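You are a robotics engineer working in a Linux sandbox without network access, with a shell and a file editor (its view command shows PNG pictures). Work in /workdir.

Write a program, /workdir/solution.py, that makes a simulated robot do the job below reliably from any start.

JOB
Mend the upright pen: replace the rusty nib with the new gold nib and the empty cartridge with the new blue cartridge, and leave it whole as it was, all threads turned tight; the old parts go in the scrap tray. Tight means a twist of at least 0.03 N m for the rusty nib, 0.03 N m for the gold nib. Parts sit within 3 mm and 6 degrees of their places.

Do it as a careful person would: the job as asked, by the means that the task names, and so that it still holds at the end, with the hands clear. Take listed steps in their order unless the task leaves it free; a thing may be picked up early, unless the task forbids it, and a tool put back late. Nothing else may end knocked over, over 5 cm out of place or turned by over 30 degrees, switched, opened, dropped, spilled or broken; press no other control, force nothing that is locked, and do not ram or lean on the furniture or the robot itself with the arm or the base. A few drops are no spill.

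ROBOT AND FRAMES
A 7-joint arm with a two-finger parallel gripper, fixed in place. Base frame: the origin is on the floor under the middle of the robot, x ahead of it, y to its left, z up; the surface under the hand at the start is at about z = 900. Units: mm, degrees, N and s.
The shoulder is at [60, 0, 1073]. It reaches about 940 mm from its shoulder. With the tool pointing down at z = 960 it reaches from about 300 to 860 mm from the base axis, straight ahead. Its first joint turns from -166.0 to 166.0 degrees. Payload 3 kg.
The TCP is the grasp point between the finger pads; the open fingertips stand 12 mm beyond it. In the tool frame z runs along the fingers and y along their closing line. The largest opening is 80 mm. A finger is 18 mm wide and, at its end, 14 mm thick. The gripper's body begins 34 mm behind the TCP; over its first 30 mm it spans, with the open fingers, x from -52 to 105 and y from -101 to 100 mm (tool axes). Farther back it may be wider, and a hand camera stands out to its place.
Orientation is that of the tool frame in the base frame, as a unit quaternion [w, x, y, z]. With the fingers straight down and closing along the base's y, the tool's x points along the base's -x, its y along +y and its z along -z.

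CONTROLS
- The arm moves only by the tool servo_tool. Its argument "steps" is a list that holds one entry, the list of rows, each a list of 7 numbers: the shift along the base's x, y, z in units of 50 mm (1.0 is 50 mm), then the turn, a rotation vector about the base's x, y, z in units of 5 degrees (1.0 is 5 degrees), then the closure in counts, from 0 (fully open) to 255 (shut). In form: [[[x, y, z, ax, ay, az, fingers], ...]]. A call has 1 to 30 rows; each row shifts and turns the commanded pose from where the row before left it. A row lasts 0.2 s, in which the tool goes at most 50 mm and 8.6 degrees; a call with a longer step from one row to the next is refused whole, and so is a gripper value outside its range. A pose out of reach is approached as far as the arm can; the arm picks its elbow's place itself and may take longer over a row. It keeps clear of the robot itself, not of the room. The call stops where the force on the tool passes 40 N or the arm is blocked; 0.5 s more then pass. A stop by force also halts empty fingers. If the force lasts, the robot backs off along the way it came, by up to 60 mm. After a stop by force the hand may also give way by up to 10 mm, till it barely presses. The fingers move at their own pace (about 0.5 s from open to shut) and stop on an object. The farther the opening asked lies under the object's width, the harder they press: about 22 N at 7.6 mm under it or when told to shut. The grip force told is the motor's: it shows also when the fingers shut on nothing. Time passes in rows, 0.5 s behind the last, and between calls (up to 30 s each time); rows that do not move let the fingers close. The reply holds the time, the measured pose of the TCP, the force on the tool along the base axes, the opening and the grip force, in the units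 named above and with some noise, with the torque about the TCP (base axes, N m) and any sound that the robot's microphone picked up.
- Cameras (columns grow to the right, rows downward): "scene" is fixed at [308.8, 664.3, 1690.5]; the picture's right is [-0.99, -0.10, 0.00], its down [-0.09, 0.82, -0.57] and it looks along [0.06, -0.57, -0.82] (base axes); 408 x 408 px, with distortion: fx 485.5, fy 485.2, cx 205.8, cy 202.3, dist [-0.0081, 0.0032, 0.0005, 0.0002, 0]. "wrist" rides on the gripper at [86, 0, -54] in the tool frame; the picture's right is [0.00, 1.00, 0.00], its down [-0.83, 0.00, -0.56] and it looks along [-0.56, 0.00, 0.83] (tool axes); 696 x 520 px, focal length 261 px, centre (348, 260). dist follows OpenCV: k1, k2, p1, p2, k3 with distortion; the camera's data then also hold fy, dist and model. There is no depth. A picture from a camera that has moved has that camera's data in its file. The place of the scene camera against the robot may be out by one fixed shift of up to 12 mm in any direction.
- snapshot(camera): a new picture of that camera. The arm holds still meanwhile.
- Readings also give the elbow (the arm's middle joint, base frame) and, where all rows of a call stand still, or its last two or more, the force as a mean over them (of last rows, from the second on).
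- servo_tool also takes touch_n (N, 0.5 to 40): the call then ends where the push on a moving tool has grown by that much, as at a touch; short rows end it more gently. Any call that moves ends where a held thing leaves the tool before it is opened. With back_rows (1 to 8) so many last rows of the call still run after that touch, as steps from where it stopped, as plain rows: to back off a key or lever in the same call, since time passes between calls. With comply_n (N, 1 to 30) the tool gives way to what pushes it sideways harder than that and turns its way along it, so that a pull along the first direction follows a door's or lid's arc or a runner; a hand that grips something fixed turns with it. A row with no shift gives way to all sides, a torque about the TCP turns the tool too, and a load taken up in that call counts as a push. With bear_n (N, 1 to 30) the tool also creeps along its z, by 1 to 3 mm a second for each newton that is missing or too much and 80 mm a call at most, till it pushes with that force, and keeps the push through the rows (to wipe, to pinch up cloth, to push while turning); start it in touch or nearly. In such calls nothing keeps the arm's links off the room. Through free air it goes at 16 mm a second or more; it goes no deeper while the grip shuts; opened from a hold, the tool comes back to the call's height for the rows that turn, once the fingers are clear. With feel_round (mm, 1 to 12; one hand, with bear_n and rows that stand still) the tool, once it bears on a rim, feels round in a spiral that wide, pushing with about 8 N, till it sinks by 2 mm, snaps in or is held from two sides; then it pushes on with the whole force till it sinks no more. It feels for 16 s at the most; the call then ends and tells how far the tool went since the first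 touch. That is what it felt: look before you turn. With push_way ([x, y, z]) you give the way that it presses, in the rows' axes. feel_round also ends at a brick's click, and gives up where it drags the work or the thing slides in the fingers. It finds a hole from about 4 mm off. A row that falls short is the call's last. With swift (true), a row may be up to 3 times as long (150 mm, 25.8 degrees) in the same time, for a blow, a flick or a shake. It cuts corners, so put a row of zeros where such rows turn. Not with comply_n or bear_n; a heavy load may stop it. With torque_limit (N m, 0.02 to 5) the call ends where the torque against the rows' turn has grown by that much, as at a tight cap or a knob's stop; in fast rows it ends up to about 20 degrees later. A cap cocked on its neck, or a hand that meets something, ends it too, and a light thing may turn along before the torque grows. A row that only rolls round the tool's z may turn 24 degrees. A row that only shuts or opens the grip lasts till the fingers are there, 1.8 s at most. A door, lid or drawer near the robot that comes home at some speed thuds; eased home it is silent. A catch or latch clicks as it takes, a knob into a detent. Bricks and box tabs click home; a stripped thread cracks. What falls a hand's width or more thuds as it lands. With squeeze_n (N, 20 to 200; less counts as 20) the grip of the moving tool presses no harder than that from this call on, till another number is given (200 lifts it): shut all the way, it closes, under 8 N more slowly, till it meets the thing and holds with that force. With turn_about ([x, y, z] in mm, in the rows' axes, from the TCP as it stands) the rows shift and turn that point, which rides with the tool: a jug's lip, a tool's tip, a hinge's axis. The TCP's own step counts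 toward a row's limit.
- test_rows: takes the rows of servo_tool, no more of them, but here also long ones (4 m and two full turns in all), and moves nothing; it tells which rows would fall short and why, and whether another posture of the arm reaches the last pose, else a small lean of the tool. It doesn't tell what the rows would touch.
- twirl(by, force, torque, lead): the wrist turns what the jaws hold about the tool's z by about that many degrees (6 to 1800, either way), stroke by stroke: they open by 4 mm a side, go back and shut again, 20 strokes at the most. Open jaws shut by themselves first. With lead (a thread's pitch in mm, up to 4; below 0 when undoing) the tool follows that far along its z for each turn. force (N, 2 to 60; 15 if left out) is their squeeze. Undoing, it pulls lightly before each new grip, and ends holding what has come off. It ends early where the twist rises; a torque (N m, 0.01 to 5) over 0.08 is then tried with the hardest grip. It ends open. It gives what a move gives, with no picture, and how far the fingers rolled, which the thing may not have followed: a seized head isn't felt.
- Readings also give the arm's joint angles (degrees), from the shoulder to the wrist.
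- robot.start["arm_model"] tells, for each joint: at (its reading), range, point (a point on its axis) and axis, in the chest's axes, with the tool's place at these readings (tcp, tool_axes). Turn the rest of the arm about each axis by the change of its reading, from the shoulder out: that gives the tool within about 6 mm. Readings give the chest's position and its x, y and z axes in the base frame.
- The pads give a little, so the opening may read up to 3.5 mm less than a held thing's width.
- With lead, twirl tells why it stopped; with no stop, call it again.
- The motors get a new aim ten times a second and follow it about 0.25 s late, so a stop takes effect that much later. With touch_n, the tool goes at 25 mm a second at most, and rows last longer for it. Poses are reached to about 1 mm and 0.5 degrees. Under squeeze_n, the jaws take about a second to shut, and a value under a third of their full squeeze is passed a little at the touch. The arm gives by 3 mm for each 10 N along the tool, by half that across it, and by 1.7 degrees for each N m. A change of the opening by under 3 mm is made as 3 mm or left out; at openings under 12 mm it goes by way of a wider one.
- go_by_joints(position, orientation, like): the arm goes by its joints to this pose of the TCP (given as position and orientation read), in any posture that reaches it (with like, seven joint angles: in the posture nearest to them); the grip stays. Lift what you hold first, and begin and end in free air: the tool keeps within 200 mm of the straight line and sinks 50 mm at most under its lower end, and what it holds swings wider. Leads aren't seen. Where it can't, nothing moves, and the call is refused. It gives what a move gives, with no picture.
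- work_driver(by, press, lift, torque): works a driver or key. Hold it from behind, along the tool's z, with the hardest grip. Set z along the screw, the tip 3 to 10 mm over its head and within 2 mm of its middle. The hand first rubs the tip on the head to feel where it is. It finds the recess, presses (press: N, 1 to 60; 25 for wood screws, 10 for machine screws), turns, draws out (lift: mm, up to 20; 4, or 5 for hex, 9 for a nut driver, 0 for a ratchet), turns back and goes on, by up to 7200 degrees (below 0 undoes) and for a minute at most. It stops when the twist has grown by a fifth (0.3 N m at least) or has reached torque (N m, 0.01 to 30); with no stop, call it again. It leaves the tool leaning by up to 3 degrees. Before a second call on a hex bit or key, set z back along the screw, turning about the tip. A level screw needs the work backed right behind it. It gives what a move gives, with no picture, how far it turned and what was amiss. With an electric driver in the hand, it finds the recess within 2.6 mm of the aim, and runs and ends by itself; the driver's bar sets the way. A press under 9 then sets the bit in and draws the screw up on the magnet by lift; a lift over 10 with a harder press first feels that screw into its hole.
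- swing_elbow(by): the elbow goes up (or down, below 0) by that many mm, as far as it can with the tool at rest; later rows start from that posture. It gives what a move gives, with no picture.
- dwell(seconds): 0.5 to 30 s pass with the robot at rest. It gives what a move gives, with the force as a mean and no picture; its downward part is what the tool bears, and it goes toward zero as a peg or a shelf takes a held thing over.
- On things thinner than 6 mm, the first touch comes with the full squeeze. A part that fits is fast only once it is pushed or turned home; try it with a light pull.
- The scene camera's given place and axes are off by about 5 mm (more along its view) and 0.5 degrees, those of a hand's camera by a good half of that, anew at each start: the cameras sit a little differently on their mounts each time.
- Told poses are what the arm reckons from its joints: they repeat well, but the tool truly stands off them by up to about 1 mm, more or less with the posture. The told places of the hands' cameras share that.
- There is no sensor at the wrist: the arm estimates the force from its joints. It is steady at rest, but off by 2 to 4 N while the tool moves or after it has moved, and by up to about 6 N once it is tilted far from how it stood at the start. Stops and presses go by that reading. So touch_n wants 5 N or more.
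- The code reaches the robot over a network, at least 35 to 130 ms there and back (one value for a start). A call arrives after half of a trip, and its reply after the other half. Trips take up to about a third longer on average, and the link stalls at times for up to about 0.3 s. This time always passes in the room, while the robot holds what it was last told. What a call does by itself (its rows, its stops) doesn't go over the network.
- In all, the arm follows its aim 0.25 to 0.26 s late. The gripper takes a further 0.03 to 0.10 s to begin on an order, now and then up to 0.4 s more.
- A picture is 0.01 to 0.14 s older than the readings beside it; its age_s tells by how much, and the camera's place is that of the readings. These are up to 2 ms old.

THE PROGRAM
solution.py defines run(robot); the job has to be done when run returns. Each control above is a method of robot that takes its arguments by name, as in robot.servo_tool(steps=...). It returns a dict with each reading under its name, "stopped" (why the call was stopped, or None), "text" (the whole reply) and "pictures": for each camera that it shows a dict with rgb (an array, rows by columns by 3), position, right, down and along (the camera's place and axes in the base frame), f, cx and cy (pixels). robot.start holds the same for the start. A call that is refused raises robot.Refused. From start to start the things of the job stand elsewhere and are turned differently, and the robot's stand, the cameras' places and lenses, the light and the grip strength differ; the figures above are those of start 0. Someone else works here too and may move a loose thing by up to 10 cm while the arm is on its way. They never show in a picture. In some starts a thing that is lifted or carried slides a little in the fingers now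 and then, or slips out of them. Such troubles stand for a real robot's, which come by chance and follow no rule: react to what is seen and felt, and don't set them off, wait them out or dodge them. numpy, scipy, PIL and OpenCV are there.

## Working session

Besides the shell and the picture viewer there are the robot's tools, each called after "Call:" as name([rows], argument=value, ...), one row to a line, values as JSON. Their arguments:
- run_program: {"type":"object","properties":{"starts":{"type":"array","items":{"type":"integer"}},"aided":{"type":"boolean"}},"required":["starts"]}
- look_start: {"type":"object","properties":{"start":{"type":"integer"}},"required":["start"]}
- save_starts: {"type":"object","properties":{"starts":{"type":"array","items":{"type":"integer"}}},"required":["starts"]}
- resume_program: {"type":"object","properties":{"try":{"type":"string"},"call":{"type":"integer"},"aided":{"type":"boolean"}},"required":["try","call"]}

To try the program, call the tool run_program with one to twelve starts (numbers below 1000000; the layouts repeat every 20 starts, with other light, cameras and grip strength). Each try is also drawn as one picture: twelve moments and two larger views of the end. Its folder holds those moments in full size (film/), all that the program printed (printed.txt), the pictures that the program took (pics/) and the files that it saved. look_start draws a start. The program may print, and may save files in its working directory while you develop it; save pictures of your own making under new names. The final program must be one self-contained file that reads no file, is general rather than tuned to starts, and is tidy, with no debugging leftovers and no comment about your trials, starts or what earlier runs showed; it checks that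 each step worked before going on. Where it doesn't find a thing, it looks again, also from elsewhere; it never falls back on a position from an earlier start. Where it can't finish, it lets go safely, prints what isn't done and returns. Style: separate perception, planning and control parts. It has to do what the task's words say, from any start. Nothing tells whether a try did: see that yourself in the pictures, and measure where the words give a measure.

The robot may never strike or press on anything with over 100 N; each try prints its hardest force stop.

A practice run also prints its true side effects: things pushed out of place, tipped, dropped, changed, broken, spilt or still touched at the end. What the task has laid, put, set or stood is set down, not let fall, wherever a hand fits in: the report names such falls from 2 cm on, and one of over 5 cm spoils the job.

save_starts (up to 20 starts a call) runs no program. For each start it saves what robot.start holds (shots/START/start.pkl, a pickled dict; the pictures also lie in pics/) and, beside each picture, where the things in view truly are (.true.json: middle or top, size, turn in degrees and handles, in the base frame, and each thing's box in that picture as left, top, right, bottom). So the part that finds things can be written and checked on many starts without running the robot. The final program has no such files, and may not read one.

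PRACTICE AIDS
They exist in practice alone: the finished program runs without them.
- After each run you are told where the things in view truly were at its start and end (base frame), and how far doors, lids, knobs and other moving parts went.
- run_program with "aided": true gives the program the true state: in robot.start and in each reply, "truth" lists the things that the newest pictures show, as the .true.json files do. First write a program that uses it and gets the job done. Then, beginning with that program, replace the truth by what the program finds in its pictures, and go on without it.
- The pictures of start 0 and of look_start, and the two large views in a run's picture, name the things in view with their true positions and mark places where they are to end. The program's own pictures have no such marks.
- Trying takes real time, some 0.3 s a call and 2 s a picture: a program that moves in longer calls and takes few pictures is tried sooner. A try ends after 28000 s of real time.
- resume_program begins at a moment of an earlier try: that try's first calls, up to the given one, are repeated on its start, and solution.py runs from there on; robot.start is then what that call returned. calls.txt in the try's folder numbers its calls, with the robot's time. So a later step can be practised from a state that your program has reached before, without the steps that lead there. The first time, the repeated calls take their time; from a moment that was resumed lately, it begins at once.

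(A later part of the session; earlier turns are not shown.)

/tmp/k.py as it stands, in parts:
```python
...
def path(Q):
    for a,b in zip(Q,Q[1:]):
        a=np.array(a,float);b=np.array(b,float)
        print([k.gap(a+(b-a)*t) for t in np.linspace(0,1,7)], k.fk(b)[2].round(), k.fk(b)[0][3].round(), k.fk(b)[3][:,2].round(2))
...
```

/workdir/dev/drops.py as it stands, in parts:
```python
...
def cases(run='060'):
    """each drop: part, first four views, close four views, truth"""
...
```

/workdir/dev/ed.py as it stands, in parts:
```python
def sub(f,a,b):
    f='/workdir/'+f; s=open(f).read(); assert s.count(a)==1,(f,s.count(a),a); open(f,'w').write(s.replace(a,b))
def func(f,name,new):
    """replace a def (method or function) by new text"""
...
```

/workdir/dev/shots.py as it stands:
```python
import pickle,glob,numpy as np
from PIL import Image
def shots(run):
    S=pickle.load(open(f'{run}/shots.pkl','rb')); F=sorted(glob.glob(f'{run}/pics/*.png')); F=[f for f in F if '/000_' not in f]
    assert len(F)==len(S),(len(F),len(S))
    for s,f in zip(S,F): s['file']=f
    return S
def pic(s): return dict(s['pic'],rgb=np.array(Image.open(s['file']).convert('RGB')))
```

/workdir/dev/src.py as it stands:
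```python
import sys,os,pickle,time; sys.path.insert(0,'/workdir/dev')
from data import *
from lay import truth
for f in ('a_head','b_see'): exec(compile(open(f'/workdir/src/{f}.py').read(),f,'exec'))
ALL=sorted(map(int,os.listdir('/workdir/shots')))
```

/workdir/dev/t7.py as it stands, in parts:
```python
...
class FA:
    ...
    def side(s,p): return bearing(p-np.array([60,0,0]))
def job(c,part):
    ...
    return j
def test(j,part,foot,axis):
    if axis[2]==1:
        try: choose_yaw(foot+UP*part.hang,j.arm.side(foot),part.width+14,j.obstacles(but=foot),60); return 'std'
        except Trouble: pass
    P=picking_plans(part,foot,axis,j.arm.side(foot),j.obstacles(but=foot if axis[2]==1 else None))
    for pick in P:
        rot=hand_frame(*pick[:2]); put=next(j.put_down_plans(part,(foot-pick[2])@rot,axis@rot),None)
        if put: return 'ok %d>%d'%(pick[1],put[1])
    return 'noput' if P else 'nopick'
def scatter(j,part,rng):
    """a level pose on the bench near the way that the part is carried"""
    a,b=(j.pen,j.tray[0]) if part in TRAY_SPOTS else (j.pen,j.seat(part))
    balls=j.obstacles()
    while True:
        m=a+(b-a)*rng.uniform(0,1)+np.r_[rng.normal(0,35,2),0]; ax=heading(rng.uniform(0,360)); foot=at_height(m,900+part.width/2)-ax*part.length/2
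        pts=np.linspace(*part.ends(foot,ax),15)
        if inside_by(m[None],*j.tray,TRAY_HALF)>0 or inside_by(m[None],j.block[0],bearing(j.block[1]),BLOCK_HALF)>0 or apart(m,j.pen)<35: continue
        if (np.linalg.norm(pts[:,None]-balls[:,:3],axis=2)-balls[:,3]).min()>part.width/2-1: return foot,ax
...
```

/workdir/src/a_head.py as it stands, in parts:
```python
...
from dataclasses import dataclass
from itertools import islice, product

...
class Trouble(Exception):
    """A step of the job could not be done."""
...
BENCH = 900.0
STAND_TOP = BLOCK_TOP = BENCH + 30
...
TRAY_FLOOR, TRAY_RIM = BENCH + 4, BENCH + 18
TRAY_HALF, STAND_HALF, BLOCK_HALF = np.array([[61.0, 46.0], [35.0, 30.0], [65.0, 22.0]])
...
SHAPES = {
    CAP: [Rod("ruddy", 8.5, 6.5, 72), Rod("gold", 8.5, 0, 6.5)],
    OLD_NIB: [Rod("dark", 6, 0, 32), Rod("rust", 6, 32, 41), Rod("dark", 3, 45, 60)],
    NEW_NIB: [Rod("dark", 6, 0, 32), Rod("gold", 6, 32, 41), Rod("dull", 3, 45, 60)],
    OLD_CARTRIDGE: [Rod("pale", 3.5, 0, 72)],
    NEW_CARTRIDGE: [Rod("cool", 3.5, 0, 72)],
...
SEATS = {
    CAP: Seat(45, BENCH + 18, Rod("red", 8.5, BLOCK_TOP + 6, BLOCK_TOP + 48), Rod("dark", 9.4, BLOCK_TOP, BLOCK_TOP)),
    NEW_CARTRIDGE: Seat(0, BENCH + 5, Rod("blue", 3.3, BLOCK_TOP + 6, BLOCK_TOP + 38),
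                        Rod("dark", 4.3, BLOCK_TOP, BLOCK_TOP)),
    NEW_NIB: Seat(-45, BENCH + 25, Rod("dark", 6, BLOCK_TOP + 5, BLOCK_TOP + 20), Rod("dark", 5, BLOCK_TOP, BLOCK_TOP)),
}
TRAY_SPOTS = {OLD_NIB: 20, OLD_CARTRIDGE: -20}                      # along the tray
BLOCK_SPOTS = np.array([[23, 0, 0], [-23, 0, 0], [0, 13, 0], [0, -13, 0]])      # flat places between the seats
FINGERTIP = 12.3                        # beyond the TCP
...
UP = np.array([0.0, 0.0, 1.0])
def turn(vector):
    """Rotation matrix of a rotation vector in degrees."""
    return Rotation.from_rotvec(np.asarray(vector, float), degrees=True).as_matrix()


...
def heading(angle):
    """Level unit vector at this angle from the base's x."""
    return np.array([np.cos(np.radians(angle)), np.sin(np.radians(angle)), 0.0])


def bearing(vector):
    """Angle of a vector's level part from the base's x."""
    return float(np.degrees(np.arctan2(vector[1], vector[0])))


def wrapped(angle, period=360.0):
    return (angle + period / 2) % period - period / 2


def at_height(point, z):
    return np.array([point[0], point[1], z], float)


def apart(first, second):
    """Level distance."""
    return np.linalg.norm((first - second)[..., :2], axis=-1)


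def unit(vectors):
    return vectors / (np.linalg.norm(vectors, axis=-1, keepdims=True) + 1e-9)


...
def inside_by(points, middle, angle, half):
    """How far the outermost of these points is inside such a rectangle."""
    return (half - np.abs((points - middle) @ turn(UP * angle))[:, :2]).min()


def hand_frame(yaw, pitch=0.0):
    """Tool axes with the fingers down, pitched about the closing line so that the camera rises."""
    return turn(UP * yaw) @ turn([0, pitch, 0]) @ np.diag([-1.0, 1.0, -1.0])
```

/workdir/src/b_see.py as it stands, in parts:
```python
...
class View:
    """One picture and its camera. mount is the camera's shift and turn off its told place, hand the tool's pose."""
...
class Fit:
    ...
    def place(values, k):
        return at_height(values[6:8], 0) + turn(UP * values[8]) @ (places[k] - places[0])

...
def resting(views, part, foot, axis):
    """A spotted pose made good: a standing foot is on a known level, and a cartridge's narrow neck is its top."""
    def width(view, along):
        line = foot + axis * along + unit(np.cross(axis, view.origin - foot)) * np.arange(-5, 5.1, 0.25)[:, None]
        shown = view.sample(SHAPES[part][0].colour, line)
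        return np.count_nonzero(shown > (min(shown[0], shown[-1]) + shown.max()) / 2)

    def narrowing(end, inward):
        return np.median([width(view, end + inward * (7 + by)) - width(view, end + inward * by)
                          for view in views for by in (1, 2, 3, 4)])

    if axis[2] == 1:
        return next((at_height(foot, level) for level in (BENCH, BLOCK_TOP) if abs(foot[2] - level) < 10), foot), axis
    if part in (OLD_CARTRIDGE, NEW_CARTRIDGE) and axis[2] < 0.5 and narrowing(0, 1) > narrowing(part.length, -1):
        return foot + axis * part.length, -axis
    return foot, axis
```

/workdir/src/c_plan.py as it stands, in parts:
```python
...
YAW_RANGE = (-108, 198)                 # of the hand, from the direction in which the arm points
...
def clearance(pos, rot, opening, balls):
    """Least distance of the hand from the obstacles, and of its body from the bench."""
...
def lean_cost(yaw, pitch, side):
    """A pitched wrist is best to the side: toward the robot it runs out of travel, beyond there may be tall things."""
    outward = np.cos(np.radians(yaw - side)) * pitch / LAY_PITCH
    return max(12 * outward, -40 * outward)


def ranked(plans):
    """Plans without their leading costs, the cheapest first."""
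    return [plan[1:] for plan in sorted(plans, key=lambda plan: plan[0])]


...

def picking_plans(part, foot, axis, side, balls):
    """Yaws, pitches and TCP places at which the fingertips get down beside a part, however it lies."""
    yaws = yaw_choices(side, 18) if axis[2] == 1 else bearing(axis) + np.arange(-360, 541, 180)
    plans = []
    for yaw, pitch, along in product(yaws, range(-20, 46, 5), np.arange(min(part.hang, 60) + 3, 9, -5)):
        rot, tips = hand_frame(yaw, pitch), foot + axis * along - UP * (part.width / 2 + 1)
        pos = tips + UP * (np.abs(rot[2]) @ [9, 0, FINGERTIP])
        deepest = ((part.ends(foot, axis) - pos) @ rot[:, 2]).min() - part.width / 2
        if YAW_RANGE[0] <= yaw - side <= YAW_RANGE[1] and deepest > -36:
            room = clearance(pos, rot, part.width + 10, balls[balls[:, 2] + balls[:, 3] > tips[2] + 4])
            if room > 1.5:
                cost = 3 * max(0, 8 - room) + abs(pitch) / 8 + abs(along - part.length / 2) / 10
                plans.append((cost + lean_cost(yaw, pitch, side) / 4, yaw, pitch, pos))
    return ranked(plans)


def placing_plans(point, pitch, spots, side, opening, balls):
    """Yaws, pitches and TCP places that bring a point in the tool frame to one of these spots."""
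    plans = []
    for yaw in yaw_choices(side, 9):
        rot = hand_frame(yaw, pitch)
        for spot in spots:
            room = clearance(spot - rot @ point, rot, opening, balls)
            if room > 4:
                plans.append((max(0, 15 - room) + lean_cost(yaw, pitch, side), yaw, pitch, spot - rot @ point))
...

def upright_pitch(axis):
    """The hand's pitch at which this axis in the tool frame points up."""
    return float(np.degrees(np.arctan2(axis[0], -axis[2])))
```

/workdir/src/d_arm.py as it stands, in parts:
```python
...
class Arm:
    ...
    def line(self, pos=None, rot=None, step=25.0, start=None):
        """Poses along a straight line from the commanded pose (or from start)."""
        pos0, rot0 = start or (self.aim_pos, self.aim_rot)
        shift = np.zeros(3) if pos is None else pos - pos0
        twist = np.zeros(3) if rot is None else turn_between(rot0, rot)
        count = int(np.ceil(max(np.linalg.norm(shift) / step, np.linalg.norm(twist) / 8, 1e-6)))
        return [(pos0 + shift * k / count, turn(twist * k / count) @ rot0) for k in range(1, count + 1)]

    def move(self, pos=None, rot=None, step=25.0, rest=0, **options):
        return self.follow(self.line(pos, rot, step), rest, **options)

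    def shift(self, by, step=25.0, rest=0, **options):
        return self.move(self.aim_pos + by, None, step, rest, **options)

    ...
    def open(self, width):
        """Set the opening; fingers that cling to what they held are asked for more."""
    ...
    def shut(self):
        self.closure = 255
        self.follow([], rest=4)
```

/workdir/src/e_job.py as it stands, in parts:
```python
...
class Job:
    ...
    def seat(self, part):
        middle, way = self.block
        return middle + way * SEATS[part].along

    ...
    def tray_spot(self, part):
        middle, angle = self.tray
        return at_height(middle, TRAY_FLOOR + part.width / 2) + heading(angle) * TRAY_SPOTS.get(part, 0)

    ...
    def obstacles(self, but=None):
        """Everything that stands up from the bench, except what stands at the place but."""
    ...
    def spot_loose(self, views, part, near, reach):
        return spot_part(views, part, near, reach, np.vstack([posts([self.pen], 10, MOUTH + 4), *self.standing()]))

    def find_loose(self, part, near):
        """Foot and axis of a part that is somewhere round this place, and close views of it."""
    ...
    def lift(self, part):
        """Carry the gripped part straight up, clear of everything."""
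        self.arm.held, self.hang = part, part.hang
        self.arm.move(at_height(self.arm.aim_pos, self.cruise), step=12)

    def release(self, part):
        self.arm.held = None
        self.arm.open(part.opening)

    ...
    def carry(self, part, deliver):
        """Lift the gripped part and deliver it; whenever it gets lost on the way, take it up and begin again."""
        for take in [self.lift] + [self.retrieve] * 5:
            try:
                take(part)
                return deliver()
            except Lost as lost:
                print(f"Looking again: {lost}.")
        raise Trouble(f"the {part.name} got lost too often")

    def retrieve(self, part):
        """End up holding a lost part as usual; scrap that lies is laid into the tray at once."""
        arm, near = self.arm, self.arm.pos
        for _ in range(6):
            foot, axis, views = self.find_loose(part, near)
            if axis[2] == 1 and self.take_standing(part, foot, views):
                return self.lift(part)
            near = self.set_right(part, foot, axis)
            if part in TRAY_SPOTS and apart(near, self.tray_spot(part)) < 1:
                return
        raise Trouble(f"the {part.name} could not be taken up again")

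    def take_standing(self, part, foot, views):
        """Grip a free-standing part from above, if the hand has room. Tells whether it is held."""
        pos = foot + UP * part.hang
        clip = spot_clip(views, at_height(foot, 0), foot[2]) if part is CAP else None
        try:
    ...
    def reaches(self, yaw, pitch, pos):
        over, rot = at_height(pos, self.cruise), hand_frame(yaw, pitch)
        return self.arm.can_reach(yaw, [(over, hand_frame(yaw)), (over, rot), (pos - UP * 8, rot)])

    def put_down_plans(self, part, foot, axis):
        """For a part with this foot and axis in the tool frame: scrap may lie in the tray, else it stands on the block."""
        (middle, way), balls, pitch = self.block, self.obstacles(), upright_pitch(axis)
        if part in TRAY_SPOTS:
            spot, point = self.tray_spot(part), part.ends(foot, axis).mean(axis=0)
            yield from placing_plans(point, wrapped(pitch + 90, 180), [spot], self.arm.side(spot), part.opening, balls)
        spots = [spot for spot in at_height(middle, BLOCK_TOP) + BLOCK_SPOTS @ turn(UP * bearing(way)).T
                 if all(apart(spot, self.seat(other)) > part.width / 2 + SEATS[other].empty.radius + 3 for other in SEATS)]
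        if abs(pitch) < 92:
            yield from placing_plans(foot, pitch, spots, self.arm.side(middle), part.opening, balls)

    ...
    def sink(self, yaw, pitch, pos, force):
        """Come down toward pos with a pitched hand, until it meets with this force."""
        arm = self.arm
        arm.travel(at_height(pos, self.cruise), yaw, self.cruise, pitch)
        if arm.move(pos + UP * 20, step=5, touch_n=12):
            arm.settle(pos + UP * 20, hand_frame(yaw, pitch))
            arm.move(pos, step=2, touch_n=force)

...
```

```bash
cd /workdir && cat dev/drops.py && cat dev/build.sh && cat dev/ed.py && ls dev runs | head -100 && cat dev/e5.py 2>/dev/null | head -80
```

```text
import sys,re,glob; sys.path.insert(0,'/workdir/dev')
from src import *
from shots import *
NM={'pen cap':CAP,'rusty nib':OLD_NIB,'empty cartridge':OLD_CARTRIDGE,'blue cartridge':NEW_CARTRIDGE,'gold nib':NEW_NIB}
def cases(run='060'):
    """each drop: part, first four views, close four views, truth"""
    out=[]
    for d in sorted(glob.glob(f'/workdir/runs/{run}_start*')):
        S=shots(d); ks=[k for k in range(1,len(S)) if S[k]['n']==S[k-1]['n']+1 and k+4<len(S) and S[k-4]['pos'][2]>1110 and S[k-1]['pos'][2]>1110]
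        for k,name in zip(ks,NM):
            T={}
            for s in S[k:k+5]:
                for t in s['truth']:
                    if 'centre' in t and 'goal' not in t['name']: T[t['name']]=t
            out.append(dict(start=d[-4:],name=name,part=NM[name],far=S[k-4:k],near=S[k+1:k+5],T=T,t=T.get(name),S=S))
    return out
def view(s): return View(pic(s),s['mount'].copy(),(s['pos'],s['rot']))
if __name__=='__main__':
    from PIL import ImageDraw
    C=cases(); print(len(C)); print(C[0]['t'])
    for g,names in enumerate((['pen cap','gold nib'],['blue cartridge','empty cartridge','rusty nib'])):
        sel=[c for n in names for c in C if c['name']==n]
        W=Image.new('RGB',(8*200,len(names)*400))
        for i,c in enumerate(sel):
            for j in (0,1):
                s=c['near'][j]; v=view(s); p=v.project(np.array(c['t']['centre'],float))
                im=Image.open(s['file']).convert('RGB').crop((int(p[0])-66,int(p[1])-66,int(p[0])+67,int(p[1])+67)).resize((200,200),Image.BICUBIC)
                ImageDraw.Draw(im).text((2,2),c['start']+' t%s'%c['t']['tilt'],fill=(255,255,0)); W.paste(im,(i%8*200,i//8*400+j*200))
        W.save(f'/tmp/d{g}.png')
#!/bin/sh
cd /workdir
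cat src/a_head.py src/b_see.py src/c_plan.py src/d_arm.py src/e_job.py > solution.py
for f in "$@"; do cat dev/$f.py >> solution.py; done
python3 -m py_compile solution.py
def sub(f,a,b):
    f='/workdir/'+f; s=open(f).read(); assert s.count(a)==1,(f,s.count(a),a); open(f,'w').write(s.replace(a,b))
def func(f,name,new):
    """replace a def (method or function) by new text"""
    import re
    f='/workdir/'+f; s=open(f).read()
    m=re.search(r'^( *)def %s\(.*?(?=^\1(?:def |@|class |# ----)|^\S|\Z)'%name,s,re.S|re.M) 
    ind=m.group(1); lines=s[m.start():].split('\n'); k=1
    while k<len(lines) and (not lines[k].strip() or lines[k].startswith(ind+' ')): k+=1
    while not lines[k-1].strip(): k-=1
    open(f,'w').write(s[:m.start()]+new.strip('\n')+'\n'+'\n'.join(lines[k:]))
dev:
base.py
build.sh
cfg.py
collect.py
data.py
drops.py
e1.py
e2.py
e3.py
e4.py
e5.py
ed.py
exp.py
exp_mast.py
kin.py
lay.py
mont.py
p1.py
shots.py
src.py
sumry.py
t1.py
t2.py
t3.py
t4.py
t5.py
t6.py
t7.py
trace.py
v.py

runs:
002_start0
003_start0
004_start0
005_start0
006_start0
007_start0
008_start0
009_start0
010_start0
011_start0
012_start0
013_start0
014_start0
015_start0
016_start0
017_start0
018_start0
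019_start0
020_start0
021_start0
022_start0
023_start0
023_start7
024_start7
025_start7
026_start0
026_start7
027_start14
027_start7
027_start9
028_start7
028_start9
029_start10
030_start7
030_start9
031_start7
031_start9
032_start7
033_start7
033_start9
034_start27
034_start29
034_start7
034_start9
036_start14
036_start49
036_start52
036_start67
036_start7
036_start87
036_start9
037_start1
037_start10
037_start12
037_start13
037_start14
037_start16
037_start2
037_start3
037_start4
037_start5
037_start8
037_start9
038_start1
039_start1
039_start2
039_start8

def run(robot):
    job=Job(robot); arm=job.arm; rng=np.random.default_rng(int(robot.start['position'][0]*10+robot.start['position'][1]*100)%9999)
    def drop(target):
        part=job.held
        start=arm.aim_pos.copy(); way=at_height(target,job.cruise)-start
        n=max(int(np.linalg.norm(way)/30),int(rng.integers(4,20))); k=int(rng.integers(0,n)); dy=rng.choice([-1,1])*min(4.,60/n)
        if abs(arm.yaw+dy*n-arm.side(target)-45)>140: dy=-dy
        rows=[[*map(float,way/n/50),0,0,float(dy/5),255 if i<k else 110] for i in range(n)]+[[0]*6+[110]]
        arm.closure=110; arm.take(robot.servo_tool(steps=[rows])); arm.aim_here(); job.held=None
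        at=start+way*min(k+1,n)/n
        job.look_round(at,60)
        t=[x for x in robot.snapshot(camera='wrist')['truth'] if part.name in x['name'] and 'centre' in x and 'goal' not in x['name']]
        if t:
            c=np.array(t[0]['centre'],float)
            print(part.name,[int(v) for v in c],'tilt',t[0].get('tilt'),'off',int(apart(c,at)),'pen',int(apart(c,job.pen)),'blk',int(apart(c,job.block[0])),'tray',int(apart(c,job.tray[0])))
            if c[2]>890: job.look_round(c)
        else: print(part.name,'unseen')
        return 0
    job.park_cap=lambda: drop(job.seat(CAP))
    job.scrap=lambda aside: drop(job.tray[0])
    job.survey(); job.take_cap_off()
    job.unscrew_old_nib(); job.pull_old_cartridge()
    for p in (NEW_CARTRIDGE,NEW_NIB):
        job.take_from_block(p); drop(job.pen)
```

```bash
cd /workdir && cat > dev/t8.py <<'EOF'
import sys; sys.path.insert(0,'/workdir/dev')
from t7 import *
C=cases()
seen=set()
for c in C:
    part=[p for p in SHAPES if p.name==c['part'].name][0]
    if part in TRAY_SPOTS: continue
    j=job(c,part); (m,w)=j.block; side=j.arm.side(m); balls=j.obstacles()
    spots=[spot for spot in at_height(m,BLOCK_TOP)+BLOCK_SPOTS@turn(UP*bearing(w)).T if all(apart(spot,j.seat(o))>part.width/2+SEATS[o].empty.radius+3 for o in SEATS)]
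    out=[]
    for pick in (-20,-10,0,10,20,30,45):
      for sgn in (1,-1):
        rot=hand_frame(0,pick); axis=sgn*heading(0); along=min(part.hang,60)+3
        tips=axis*along-UP*(part.width/2+1); pos=tips+UP*(np.abs(rot[2])@[9,0,FINGERTIP])
        f,a=(-pos)@rot,axis@rot; p=upright_pitch(a)
        if abs(p)<92:
            P=placing_plans(f,p,spots,side,part.opening,balls)
            out.append('%d>%d:%d'%(pick,p,len(P)))
    print(c['start'],part.name[:5],'d',int(apart(m,j.pen)),int(apart(m,j.tray[0])),int(apart(j.pen,j.tray[0])),len(spots),' '.join(out))
EOF
OMP_NUM_THREADS=1 python3 dev/t8.py
```

```text
2000 cap d 162 312 149 2 -20>70:1 -10>80:1 0>-90:0 0>90:0 10>-80:0 20>-70:0 30>-60:0 45>-45:1
2000 blue  d 162 312 150 4 -20>70:19 -10>80:16 0>-90:0 0>90:14 10>-80:0 20>-70:0 30>-60:26 45>-45:53
2000 gold  d 162 312 150 2 -20>70:25 -10>80:15 0>-90:0 0>90:0 10>-80:0 20>-70:0 30>-60:0 45>-45:20
2003 cap d 123 220 99 2 -20>70:0 -10>80:0 0>-90:0 0>90:0 10>-80:0 20>-70:0 30>-60:0 45>-45:0
2003 blue  d 124 220 98 4 -20>70:17 -10>80:13 0>-90:0 0>90:10 10>-80:0 20>-70:0 30>-60:24 45>-45:53
2003 gold  d 124 220 98 2 -20>70:24 -10>80:16 0>-90:0 0>90:0 10>-80:0 20>-70:0 30>-60:0 45>-45:19
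2005 cap d 180 302 149 2 -20>70:4 -10>80:3 0>-90:0 0>90:0 10>-80:0 20>-70:0 30>-60:0 45>-45:7
2005 blue  d 179 302 148 4 -20>70:15 -10>80:12 0>-90:0 0>90:10 10>-80:0 20>-70:0 30>-60:23 45>-45:58
2005 gold  d 179 302 148 2 -20>70:23 -10>80:13 0>-90:0 0>90:0 10>-80:0 20>-70:0 30>-60:0 45>-45:19
2007 cap d 160 310 150 2 -20>70:0 -10>80:0 0>-90:0 0>90:0 10>-80:0 20>-70:0 30>-60:0 45>-45:0
2007 blue  d 160 310 150 4 -20>70:19 -10>80:16 0>-90:0 0>90:14 10>-80:0 20>-70:0 30>-60:24 45>-45:55
2007 gold  d 160 310 150 2 -20>70:25 -10>80:15 0>-90:0 0>90:0 10>-80:0 20>-70:0 30>-60:0 45>-45:19
2008 cap d 127 259 151 2 -20>70:2 -10>80:1 0>-90:0 0>90:0 10>-80:0 20>-70:0 30>-60:0 45>-45:1
2008 blue  d 126 259 151 4 -20>70:16 -10>80:10 0>-90:0 0>90:8 10>-80:0 20>-70:0 30>-60:20 45>-45:54
2008 gold  d 126 259 151 2 -20>70:23 -10>80:13 0>-90:0 0>90:0 10>-80:0 20>-70:0 30>-60:0 45>-45:19
2009 cap d 156 302 150 2 -20>70:0 -10>80:0 0>-90:0 0>90:0 10>-80:0 20>-70:0 30>-60:0 45>-45:0
2009 blue  d 156 302 150 4 -20>70:18 -10>80:17 0>-90:0 0>90:14 10>-80:0 20>-70:0 30>-60:24 45>-45:51
2009 gold  d 156 302 150 2 -20>70:25 -10>80:15 0>-90:0 0>90:0 10>-80:0 20>-70:0 30>-60:0 45>-45:20
2012 cap d 144 284 151 2 -20>70:3 -10>80:2 0>-90:0 0>90:0 10>-80:0 20>-70:0 30>-60:0 45>-45:3
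2012 blue  d 145 284 150 4 -20>70:18 -10>80:13 0>-90:0 0>90:12 10>-80:0 20>-70:0 30>-60:25 45>-45:53
2012 gold  d 145 284 150 2 -20>70:24 -10>80:14 0>-90:0 0>90:0 10>-80:0 20>-70:0 30>-60:0 45>-45:19
2015 cap d 194 343 150 2 -20>70:3 -10>80:2 0>-90:0 0>90:0 10>-80:0 20>-70:0 30>-60:0 45>-45:3
2015 blue  d 194 343 149 4 -20>70:19 -10>80:16 0>-90:0 0>90:14 10>-80:0 20>-70:0 30>-60:26 45>-45:58
2015 gold  d 194 343 149 2 -20>70:24 -10>80:15 0>-90:0 0>90:0 10>-80:0 20>-70:0 30>-60:0 45>-45:19
```

```bash
cd /workdir && cat > /tmp/p.py <<'EOF'
import sys; sys.path.insert(0,'/workdir/dev')
from ed import *
func('src/c_plan.py','picking_plans','''
def picking_plans(part, foot, axis, side, balls):
    """Ways to get the fingertips down beside a part however it lies; shutting, they turn it in line with the pads.

    Each is the hand's pose, its opening, and the part's foot and axis in the tool frame once it is held.
    """
    plans, top = [], min(part.hang, 60)
    for yaw, pitch in product(bearing(axis) + np.arange(-360, 541, 15), range(-20, 46, 5)):
        rot, skew = hand_frame(yaw, pitch), abs(axis @ heading(yaw + 90))
        if skew > 0.8 or not YAW_RANGE[0] <= yaw - side <= YAW_RANGE[1]:
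            continue
        opening = (part.width + 18 * skew) / np.sqrt(1 - skew ** 2) + 10
        held, choices = unit(axis @ rot * [1, 0, 1]), []
        for along in np.arange(top, 9, -6):
            pinched = foot + axis * along
            pos = pinched + UP * (np.abs(rot[2]) @ [9, 0, FINGERTIP] - part.width / 2 - 1)
            ends = part.ends((pinched - pos) @ rot - held * along, held)
            room = clearance(pos, rot, opening, balls[balls[:, 2] + balls[:, 3] > pinched[2] - part.width / 2 + 3])
            if room > 1.5 and ends[:, 2].min() - part.width / 2 > -36:
                cost = 3 * max(0, 8 - room) + abs(pitch) / 8 + (top - along) / 6 + 15 * skew
                choices.append((cost + lean_cost(yaw, pitch, side) / 4, (yaw, pitch, pos), opening, ends[0], held))
        plans += sorted(choices, key=lambda choice: choice[0])[:1]
    return ranked(plans)
''')
func('src/e_job.py','put_down_plans','''
def lying_plans(self, part, foot, axis):
        """Poses that lay a part, with this foot and axis in the tool frame, into the tray."""
        spot, middle = self.tray_spot(part), part.ends(foot, axis).mean(axis=0)
        return placing_plans(middle, wrapped(upright_pitch(axis) + 90, 180), [spot], self.arm.side(spot), part.opening,
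                             self.obstacles())

    def standing_plans(self, part, foot, axis):
        """Poses that stand it on the spares block, or in the tray while that is empty."""
        (middle, way), pitch = self.block, upright_pitch(axis)
        spots = [spot for spot in at_height(middle, BLOCK_TOP) + BLOCK_SPOTS @ turn(UP * bearing(way)).T
                 if all(apart(spot, self.seat(other)) > part.width / 2 + SEATS[other].empty.radius + 3 for other in SEATS)]
        spots += [] if self.scrapped else [at_height(self.tray[0], TRAY_FLOOR)]
        return placing_plans(foot, pitch, spots * (abs(pitch) < 92), self.arm.side(middle), part.opening, self.obstacles())
'''.replace('def lying_plans','    def lying_plans'))
EOF
python3 /tmp/p.py && sh dev/build.sh && python3 - <<'EOF'
s=open('/workdir/dev/t7.py').read()
a=s.index("    for pick in P:"); b=s.index("def scatter")
s=s[:a]+'''    order=(j.lying_plans,j.standing_plans) if part in TRAY_SPOTS else (j.standing_plans,j.lying_plans)
    for k,puts in enumerate(order):
        for pick,op,f,a in P:
            put=puts(part,f,a)
            if put: return ('ok' if k==0 else 'second')+' %d>%d'%(pick[1],put[0][1])
    return 'noput' if P else 'nopick'
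'''+s[b:]
open('/workdir/dev/t7.py','w').write(s)
EOF
OMP_NUM_THREADS=1 python3 dev/t7.py
```

```text
{'cap': Counter({'second': 15, 'nopick': 9, 'ok': 8}), 'rusty nib': Counter({'ok': 17, 'nopick': 15}), 'empty cartridge': Counter({'ok': 24, 'nopick': 8}), 'blue cartridge': Counter({'ok': 16, 'second': 9, 'nopick': 7}), 'gold nib': Counter({'ok': 15, 'nopick': 11, 'second': 6})} 54.33414554595947
```

```bash
cd /workdir && cat > dev/t9.py <<'EOF'
import sys; sys.path.insert(0,'/workdir/dev')
from t7 import *
from multiprocessing import Pool
import matplotlib; matplotlib.use('Agg')
EOF
python3 -c "import matplotlib" ; cat > dev/t9.py <<'EOF'
import sys; sys.path.insert(0,'/workdir/dev')
from t7 import *
from multiprocessing import Pool
from PIL import Image,ImageDraw
C=cases()
def go(i):
    c=C[i]; part=[p for p in SHAPES if p.name==c['part'].name][0]; j=job(c,part); rng=np.random.default_rng(i)
    im=Image.new('RGB',(400,400),'white'); d=ImageDraw.Draw(im); o=(j.pen+(j.tray[0] if part in TRAY_SPOTS else j.block[0]))/2
    P=lambda p:(200+(p[0]-o[0])*1.2,200-(p[1]-o[1])*1.2)
    for b in j.obstacles():
        x,y=P(b); r=b[3]*1.2; d.ellipse((x-r,y-r,x+r,y+r),fill='gray' if b[2]<930 else 'black')
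    for _ in range(10):
        f,a=scatter(j,part,rng); r=test(j,part,f,a).split()[0]
        d.line([P(e) for e in part.ends(f,a)],fill={'ok':'green','second':'blue'}.get(r,'red'),width=3); x,y=P(f); d.ellipse((x-3,y-3,x+3,y+3),fill='orange')
    d.text((3,3),c['start']+part.name,fill='black')
    return im
if __name__=='__main__':
    W=Image.new('RGB',(2000,800))
    for k,im in enumerate(Pool(2).map(go,range(10))): W.paste(im,(k%5*400,k//5*400))
    W.save('/tmp/f.png')
EOF
OMP_NUM_THREADS=1 python3 dev/t9.py
```

```text
Traceback (most recent call last):
  File "<string>", line 1, in <module>
    import matplotlib
ModuleNotFoundError: No module named 'matplotlib'
```

View /tmp/f.png

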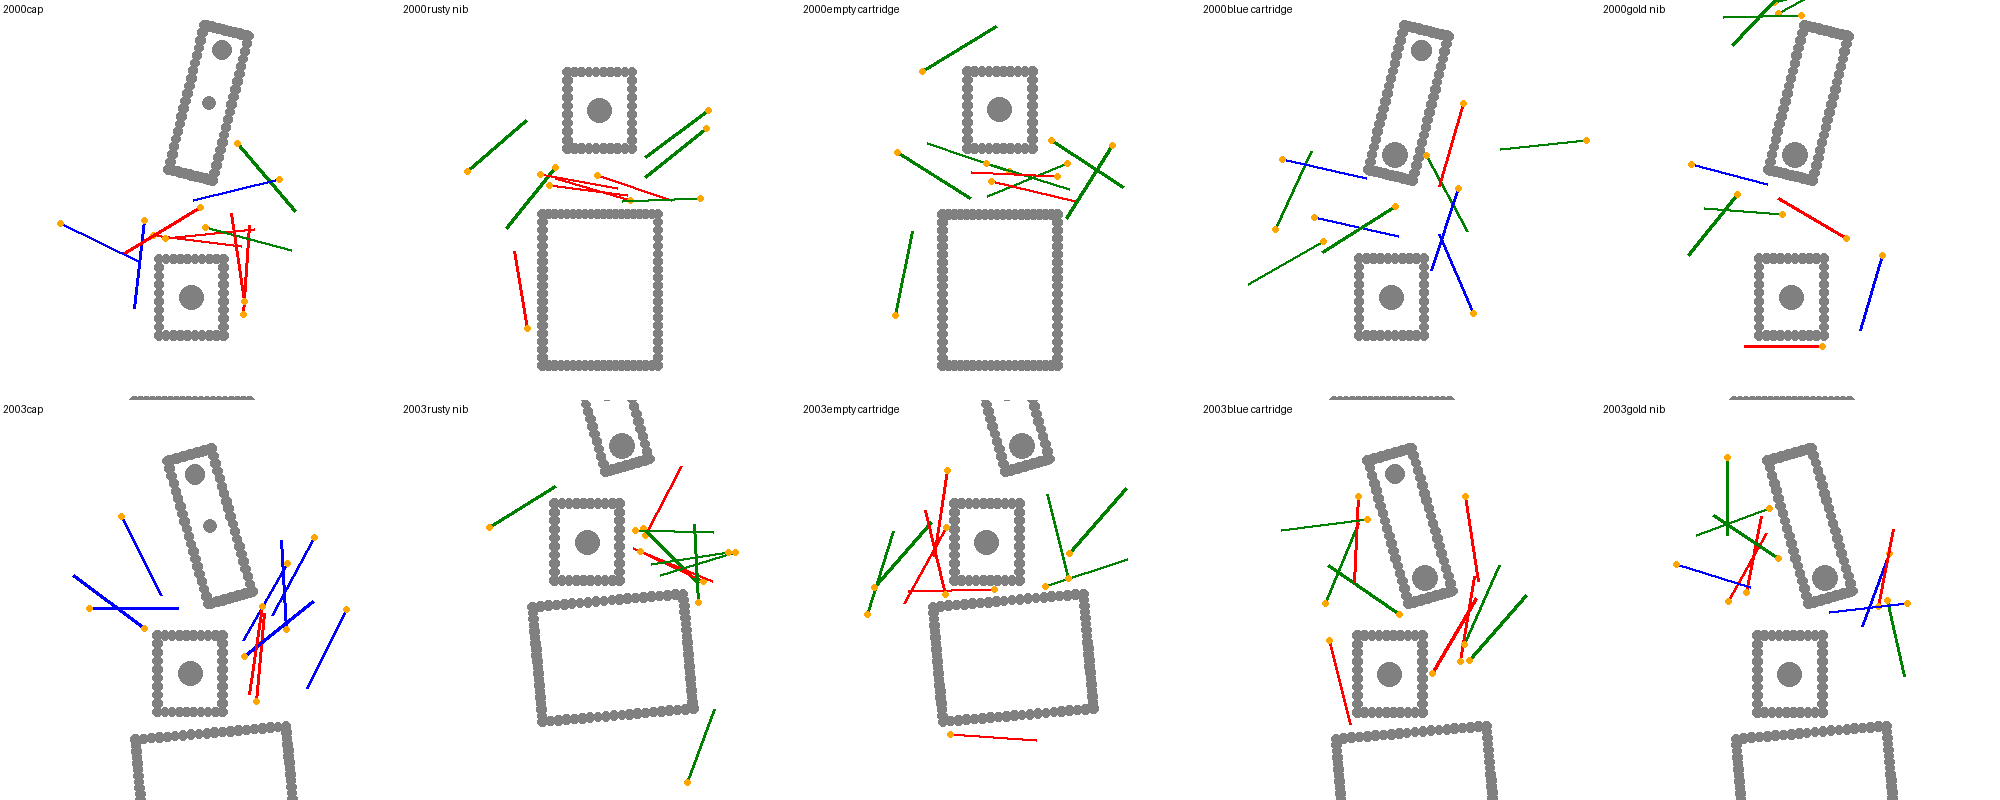

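```bash
cd /workdir && cat > /tmp/p.py <<'EOF'
import sys; sys.path.insert(0,'/workdir/dev')
from ed import *
sub('src/c_plan.py','''def upright_pitch(axis):''','''def shoving_plans(part, foot, axis, side, balls):
    """Yaws and strokes with which the shut fingertips push a lying part along its length, out of a tight place."""
    plans, ends = [], part.ends(foot, axis)
    height = max(ends[:, 2].min() - part.width / 2, BENCH) + FINGERTIP + 1.5
    balls = balls[balls[:, 2] + balls[:, 3] > height - FINGERTIP]
    for (tail, head), yaw, aside in product((ends, ends[::-1]), bearing(axis) + np.arange(-360, 541, 90), (-7, 0, 7)):
        way = heading(bearing(head - tail))
        start = at_height(tail, height) - way * 22 + np.cross(UP, way) * aside
        free = list(takewhile(lambda by: clearance(start + way * by, hand_frame(yaw), 0, balls) > 1.5
                              and apart(balls[:, :3], head + way * max(by - 10, 0)).min() > 4, range(0, 91, 5)))
        if len(free) > 4 and YAW_RANGE[0] <= yaw - side <= YAW_RANGE[1]:
            plans.append((abs(aside) - free[-1], yaw, start, way * free[-1]))
    return ranked(plans)


def upright_pitch(axis):''')
sub('src/a_head.py','from itertools import islice, product','from itertools import product, takewhile')
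func('src/e_job.py','set_right','''
    def plan_righting(self, part, foot, axis):
        """Pick, opening and put for a loose part: scrap is best laid into the tray, anything else stood up."""
        balls = self.obstacles(but=foot if axis[2] == 1 else None)
        picks = picking_plans(part, foot, axis, self.arm.side(foot), balls)
        ways = [self.lying_plans, self.standing_plans]
        for puts, (pick, opening, *held) in product(ways if part in TRAY_SPOTS else ways[::-1], picks[:60]):
            put = next((plan for plan in puts(part, *held)[:4] if self.reaches(*plan)), None)
            if put and self.reaches(*pick):
                return pick, opening, put
        return None

    def move_over(self, part, pick, opening, put):
        """Pick a loose part up and put it down elsewhere. Tells whether the fingers got hold of it."""
        arm = self.arm
        arm.open(opening)
        self.sink(*pick, 12)
        if arm.pos[2] < pick[2][2] + 5:
            arm.shut()
        caught = arm.closure == 255 and -2.5 < arm.width - part.width < 5
        if caught:
            arm.held, self.hang = part, part.length
            arm.move(at_height(arm.aim_pos, self.cruise), step=12)
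            self.sink(*put[:2], put[2] - UP * 8, 6)
        self.release(part)
        arm.move(at_height(arm.aim_pos, self.cruise), step=12)
        return caught

    def shove(self, part, foot, axis):
        """Push a lying part out of a place where the hand cannot take it."""
        arm = self.arm
        for yaw, start, stroke in shoving_plans(part, foot, axis, arm.side(foot), self.obstacles()):
            if self.reaches(yaw, 0, start):
                arm.shut()
                self.sink(yaw, 0, start, 8)
                arm.shift(stroke, step=5, touch_n=10)
                arm.move(at_height(arm.aim_pos, self.cruise), step=12)
                return arm.open(part.opening)
        raise Trouble(f"the hand has no room where the {part.name} lies")
''')
func('src/e_job.py','retrieve','''
    def retrieve(self, part):
        """End up holding a lost part as usual; scrap that lies is laid into the tray at once."""
        near = self.arm.pos
        for _ in range(7):
            foot, axis, views = self.find_loose(part, near)
            if axis[2] == 1 and self.take_standing(part, foot, views):
                return self.lift(part)
            plan = self.plan_righting(part, foot, axis)
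            if plan is None:
                self.shove(part, foot, axis)
            elif self.move_over(part, *plan) and part in TRAY_SPOTS and apart(self.arm.pos, self.tray[0]) < 70:
                return
            near = self.arm.pos
        raise Trouble(f"the {part.name} could not be taken up again")
''')
EOF
python3 /tmp/p.py && sh dev/build.sh && python3 - <<'EOF'
s=open('/workdir/dev/t7.py').read()
s=s.replace("    return 'noput' if P else 'nopick'\n","""    if P: return 'noput'
    if depth<2:
        Sv=shoving_plans(part,foot,axis,j.arm.side(foot),j.obstacles())
        if Sv:
            st=Sv[0][2]; return 'shove_'+test(j,part,foot+st-unit(st)*10,axis,depth+1)
    return 'nopick'
""").replace("def test(j,part,foot,axis):","def test(j,part,foot,axis,depth=0):").replace("for pick,op,f,a in P:","for pick,op,f,a in P[:60]:")
open('/workdir/dev/t7.py','w').write(s)
EOF
OMP_NUM_THREADS=1 python3 dev/t7.py
```

```text
{'cap': Counter({'second': 15, 'nopick': 8, 'ok': 8, 'shove_nopick': 1}), 'rusty nib': Counter({'ok': 17, 'shove_nopick': 5, 'shove_shove_nopick': 5, 'shove_ok': 3, 'nopick': 2}), 'empty cartridge': Counter({'ok': 24, 'shove_ok': 4, 'nopick': 2, 'shove_shove_ok': 1, 'shove_nopick': 1}), 'blue cartridge': Counter({'ok': 16, 'second': 9, 'nopick': 5, 'shove_nopick': 2}), 'gold nib': Counter({'ok': 14, 'second': 7, 'nopick': 6, 'shove_nopick': 5})} 53.59653329849243
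```

```bash
cd /workdir && cat > /tmp/p.py <<'EOF'
import sys; sys.path.insert(0,'/workdir/dev')
from ed import *
func('src/c_plan.py','shoving_plans','''
def shoving_plans(part, foot, axis, side, balls):
    """Poses and strokes with which the shut fingertips push a lying part along its length, out of a tight place."""
    plans, ends = [], part.ends(foot, axis)
    floor = max(ends[:, 2].min() - part.width / 2, BENCH) + 1.5
    balls = balls[balls[:, 2] + balls[:, 3] > floor]
    yaws = [yaw for yaw in bearing(axis) + np.arange(-360, 541, 90) if YAW_RANGE[0] <= yaw - side <= YAW_RANGE[1]]
    for (tail, head), yaw, pitch, aside in product((ends, ends[::-1]), yaws, (-20, 0, 20, 40), (-6, 0, 6)):
        rot, way = hand_frame(yaw, pitch), heading(bearing(head - tail))
        start = over_fingertips(at_height(tail, floor) - way * 22 + np.cross(UP, way) * aside, rot)
        free = list(takewhile(lambda by: clearance(start + way * by, rot, 0, balls) > 1.5
                              and apart(balls[:, :3], head + way * max(by - 10, 0)).min() > 4, range(0, 91, 5)))
        if len(free) > 4:
            plans.append((abs(aside) + abs(pitch) / 4 - free[-1], (yaw, pitch, start), way * free[-1]))
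    return ranked(plans)
''')
sub('src/c_plan.py','def picking_plans(','''def over_fingertips(point, rot):
    """TCP place right over a point, with the fingertips' lowest edge at the point's height."""
    return point + UP * (np.abs(rot[2]) @ [9, 0, FINGERTIP])


def picking_plans(''')
sub('src/c_plan.py',"pos = pinched + UP * (np.abs(rot[2]) @ [9, 0, FINGERTIP] - part.width / 2 - 1)","pos = over_fingertips(pinched - UP * (part.width / 2 + 1), rot)")
sub('src/e_job.py','''for yaw, start, stroke in shoving_plans(part, foot, axis, arm.side(foot), self.obstacles()):
            if self.reaches(yaw, 0, start):
                arm.shut()
                self.sink(yaw, 0, start, 8)''','''for start, stroke in shoving_plans(part, foot, axis, arm.side(foot), self.obstacles()):
            if self.reaches(*start):
                arm.shut()
                self.sink(*start, 8)''')
EOF
python3 /tmp/p.py && sh dev/build.sh && sed -i 's/st=Sv\[0\]\[2\]/st=Sv[0][1]/' dev/t7.py && OMP_NUM_THREADS=1 python3 dev/t7.py; cat dev/t1.py
```

```text
{'cap': Counter({'second': 15, 'ok': 8, 'shove_shove_nopick': 3, 'shove_second': 3, 'nopick': 1, 'shove_ok': 1, 'shove_nopick': 1}), 'rusty nib': Counter({'ok': 17, 'shove_shove_nopick': 6, 'shove_nopick': 4, 'shove_ok': 4, 'nopick': 1}), 'empty cartridge': Counter({'ok': 24, 'shove_ok': 3, 'nopick': 2, 'shove_nopick': 1, 'shove_shove_nopick': 1, 'shove_shove_ok': 1}), 'blue cartridge': Counter({'ok': 16, 'second': 9, 'nopick': 3, 'shove_ok': 2, 'shove_shove_nopick': 2}), 'gold nib': Counter({'ok': 14, 'second': 7, 'shove_nopick': 6, 'shove_shove_nopick': 2, 'nopick': 2, 'shove_ok': 1})} 61.75882315635681
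import sys; sys.path.insert(0,'/workdir/dev')
from drops import *
def col(p,r,top): return np.array([[p[0],p[1],z,r] for z in np.arange(top-r/2,900,-6.)])
def one(c):
    t=np.array(c['t']['centre'],float); out=[]
    taken=col(c['far'][0]['pen'],9,980)
    for key,near,reach in (('far',c['far'][0]['pos'],230),('near',t,50)):
        t0=time.time(); V=[view(s) for s in c[key]]; F=spot_part(V,c['part'],near,reach,taken)
        if F is None: out.append('None'); continue
        foot,ax=F
        if 'cartr' in c['name'] and ax[2]<1: foot,ax=neck_up(V,c['part'],foot,ax)
        d=foot+ax*c['part'].length/2-t
        out.append('a %4.1f s %3.1f dz %4.1f t %3.0f az %4.0f %.0fs'%(d@ax,np.linalg.norm((d-ax*(d@ax))[:2]),d[2],np.degrees(np.arccos(ax[2])),bearing(ax),time.time()-t0))
    return '%s %-5s t%3d y%d | %s'%(c['start'],c['name'][:5],c['t']['tilt'],c['t']['yaw'],' | '.join(out))
if __name__=='__main__':
    from multiprocessing import Pool
    C=sorted(cases(),key=lambda c:c['name']); t0=time.time()
    def go(i): return one(C[i])
    print('\n'.join(Pool(os.cpu_count()).map(go,range(len(C)))))
    for c in C[:8]:
        S=c['S'][1:5]; print(spot_stand([view(s) for s in S],c['far'][0]['pen']),end=' ')
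```

```bash
cd /workdir && cat > /tmp/p.py <<'EOF'
import sys; sys.path.insert(0,'/workdir/dev')
from ed import *
func('src/c_plan.py','shoving_plans','''
def shoving_plans(part, foot, axis, side, balls):
    """Poses and strokes with which the shut fingertips push a lying part along its length, away from tall things."""
    plans, ends = [], part.ends(foot, axis)
    floor = max(ends[:, 2].min() - part.width / 2, BENCH) + 1.5
    balls, tall = balls[balls[:, 2] + balls[:, 3] > floor], balls[balls[:, 2] > STAND_TOP, :3]
    yaws = [yaw for yaw in bearing(axis) + np.arange(-360, 541, 90) if YAW_RANGE[0] <= yaw - side <= YAW_RANGE[1]]
    for (tail, head), yaw, pitch, aside in product((ends, ends[::-1]), yaws, (-20, 0, 20, 40), (-6, 0, 6)):
        rot, way = hand_frame(yaw, pitch), heading(bearing(head - tail))
        start = over_fingertips(at_height(tail, floor) - way * 22 + np.cross(UP, way) * aside, rot)
        free = list(takewhile(lambda by: clearance(start + way * by, rot, 0, balls) > 1.5
                              and apart(balls[:, :3], head + way * max(by - 10, 0)).min() > 4, range(0, 121, 5)))
        if len(free) > 4:
            gained = apart(tall, foot + axis * part.hang / 2 + way * (free[-1] - 10)).min()
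            plans.append((abs(aside) + abs(pitch) / 4 - gained, (yaw, pitch, start), way * free[-1]))
    return ranked(plans)
''')
EOF
python3 /tmp/p.py && sh dev/build.sh && OMP_NUM_THREADS=1 python3 dev/t7.py; cat > dev/t10.py <<'EOF'
import sys; sys.path.insert(0,'/workdir/dev')
from t7 import *
from multiprocessing import Pool
from shots import pic
C=cases()
def go(i):
    c=C[i]; part=[p for p in SHAPES if p.name==c['part'].name][0]; j=job(c,part)
    V=[S.View(pic(s),s['mount'].copy(),(s['pos'],s['rot'])) for s in c['near']]
    F=j.spot_loose(V,part,np.array(c['t']['centre'],float),50)
    if F is None: return c['start'],part.name,None
    f,a=resting(V,part,*F)
    intray=inside_by(part.ends(f,a),*j.tray,TRAY_HALF)>-3
    return c['start'],part.name[:5],int(np.degrees(np.arccos(a[2]))),'T' if intray else '',test(j,part,f,a)
for r in sorted(Pool(2).map(go,range(len(C))),key=lambda r:r[1]): print(*r,end=' | ')
EOF
OMP_NUM_THREADS=1 python3 dev/t10.py
```

```text
{'cap': Counter({'second': 15, 'ok': 8, 'shove_shove_nopick': 3, 'shove_second': 3, 'nopick': 1, 'shove_ok': 1, 'shove_nopick': 1}), 'rusty nib': Counter({'ok': 17, 'shove_shove_nopick': 5, 'shove_nopick': 4, 'shove_ok': 4, 'shove_shove_ok': 1, 'nopick': 1}), 'empty cartridge': Counter({'ok': 24, 'shove_ok': 4, 'nopick': 2, 'shove_nopick': 1, 'shove_shove_nopick': 1}), 'blue cartridge': Counter({'ok': 16, 'second': 9, 'nopick': 3, 'shove_ok': 2, 'shove_shove_nopick': 1, 'shove_shove_ok': 1}), 'gold nib': Counter({'ok': 14, 'second': 7, 'shove_nopick': 4, 'shove_shove_nopick': 4, 'nopick': 2, 'shove_ok': 1})} 57.91849422454834
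2000 blue  90  ok 30>-60 | 2003 blue  90  nopick | 2005 blue  90  ok -5>85 | 2007 blue  35  ok 0>-35 | 2008 blue  0  ok 0>0 | 2009 blue  90  ok 0>90 | 2012 blue  90  ok -5>85 | 2015 blue  90  ok -10>80 | 2000 cap 0  ok 0>0 | 2003 cap 90  nopick | 2005 cap 90  second 10>10 | 2007 cap 90  second 15>15 | 2008 cap 90  second -5>-5 | 2009 cap 90  second 15>15 | 2012 cap 0  ok 0>0 | 2015 cap 0  ok 0>0 | 2000 empty 107  ok 0>17 | 2003 empty 90 T ok 0>0 | 2005 empty 90  ok -10>-10 | 2007 empty 107  ok 0>17 | 2008 empty 79  ok 0>10 | 2009 empty 77  ok 0>-12 | 2012 empty 90 T ok 0>0 | 2015 empty 105  ok 0>15 | 2000 gold  0  nopick | 2003 gold  0  ok 0>0 | 2005 gold  90  ok -10>80 | 2007 gold  68  nopick | 2008 gold  0  nopick | 2009 gold  0  nopick | 2012 gold  90  shove_second -20>-20 | 2015 gold  90  shove_ok -10>80 | 2000 rusty 90 T ok 0>0 | 2003 rusty 90  ok 0>0 | 2005 rusty 90 T ok 0>0 | 2007 rusty 90 T nopick | 2008 rusty 0  second 0>0 | 2009 rusty 0  second 0>0 | 2012 rusty 90 T nopick | 2015 rusty 0  nopick | 
```

```bash
cd /workdir && cat > /tmp/p.py <<'EOF'
import sys; sys.path.insert(0,'/workdir/dev')
from ed import *
sub('src/b_see.py','''    if axis[2] == 1:
        return next((at_height(foot, level) for level in (BENCH, BLOCK_TOP) if abs(foot[2] - level) < 10), foot), axis''','''    if axis[2] > 0.99:
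        return next((at_height(foot, level) for level in (BENCH, BLOCK_TOP) if abs(foot[2] - level) < 10), foot), UP''')
EOF
python3 /tmp/p.py && sh dev/build.sh && cat > dev/t10.py <<'EOF'
import sys; sys.path.insert(0,'/workdir/dev')
from t7 import *
from multiprocessing import Pool
from shots import pic
from PIL import Image,ImageDraw
C=cases()
def go(i):
    c=C[i]; part=[p for p in SHAPES if p.name==c['part'].name][0]; j=job(c,part)
    V=[S.View(pic(s),s['mount'].copy(),(s['pos'],s['rot'])) for s in c['near']]
    F=j.spot_loose(V,part,np.array(c['t']['centre'],float),50)
    f,a=resting(V,part,*F)
    intray=inside_by(part.ends(f,a),*j.tray,TRAY_HALF)>-3
    r=test(j,part,f,a)
    im=Image.new('RGB',(400,400),'white'); d=ImageDraw.Draw(im); o=f
    P=lambda p:(200+(p[0]-o[0])*1.5,200-(p[1]-o[1])*1.5)
    for b in j.obstacles():
        x,y=P(b); q=b[3]*1.5; d.ellipse((x-q,y-q,x+q,y+q),fill='gray')
    d.line([P(e) for e in part.ends(f,a)],fill='red',width=int(part.width*1.5)); x,y=P(f); d.ellipse((x-6,y-6,x+6,y+6),fill='orange')
    d.text((3,3),c['start']+part.name+' '+r+str(f.round())+str(a.round(2)),fill='black')
    return c['start'],part.name[:5],int(np.degrees(np.arccos(a[2]))),'T' if intray else '',r,im
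R=sorted(Pool(2).map(go,range(len(C))),key=lambda r:r[1])
for r in R: print(*r[:-1],end=' | ')
B=[r[-1] for r in R if 'no' in r[4]]
W=Image.new('RGB',(1600,400*((len(B)+3)//4)))
for k,im in enumerate(B): W.paste(im,(k%4*400,k//4*400))
W.save('/tmp/f.png')
EOF
OMP_NUM_THREADS=1 python3 dev/t10.py
```

```text
2000 blue  90  ok 30>-60 | 2003 blue  90  nopick | 2005 blue  90  ok -5>85 | 2007 blue  35  ok 0>-35 | 2008 blue  0  std | 2009 blue  90  ok 0>90 | 2012 blue  90  ok -5>85 | 2015 blue  90  ok -10>80 | 2000 cap 0  std | 2003 cap 90  nopick | 2005 cap 90  second 10>10 | 2007 cap 90  second 15>15 | 2008 cap 90  second -5>-5 | 2009 cap 90  second 15>15 | 2012 cap 0  std | 2015 cap 0  std | 2000 empty 107  ok 0>17 | 2003 empty 90 T ok 0>0 | 2005 empty 90  ok -10>-10 | 2007 empty 107  ok 0>17 | 2008 empty 79  ok 0>10 | 2009 empty 77  ok 0>-12 | 2012 empty 90 T ok 0>0 | 2015 empty 105  ok 0>15 | 2000 gold  0  nopick | 2003 gold  0  std | 2005 gold  90  ok -10>80 | 2007 gold  68  nopick | 2008 gold  0  ok 30>29 | 2009 gold  0  nopick | 2012 gold  90  shove_second -20>-20 | 2015 gold  90  shove_ok -10>80 | 2000 rusty 90 T ok 0>0 | 2003 rusty 90  ok 0>0 | 2005 rusty 90 T ok 0>0 | 2007 rusty 90 T nopick | 2008 rusty 0  std | 2009 rusty 0  std | 2012 rusty 90 T nopick | 2015 rusty 0  second 35>34 | 
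```

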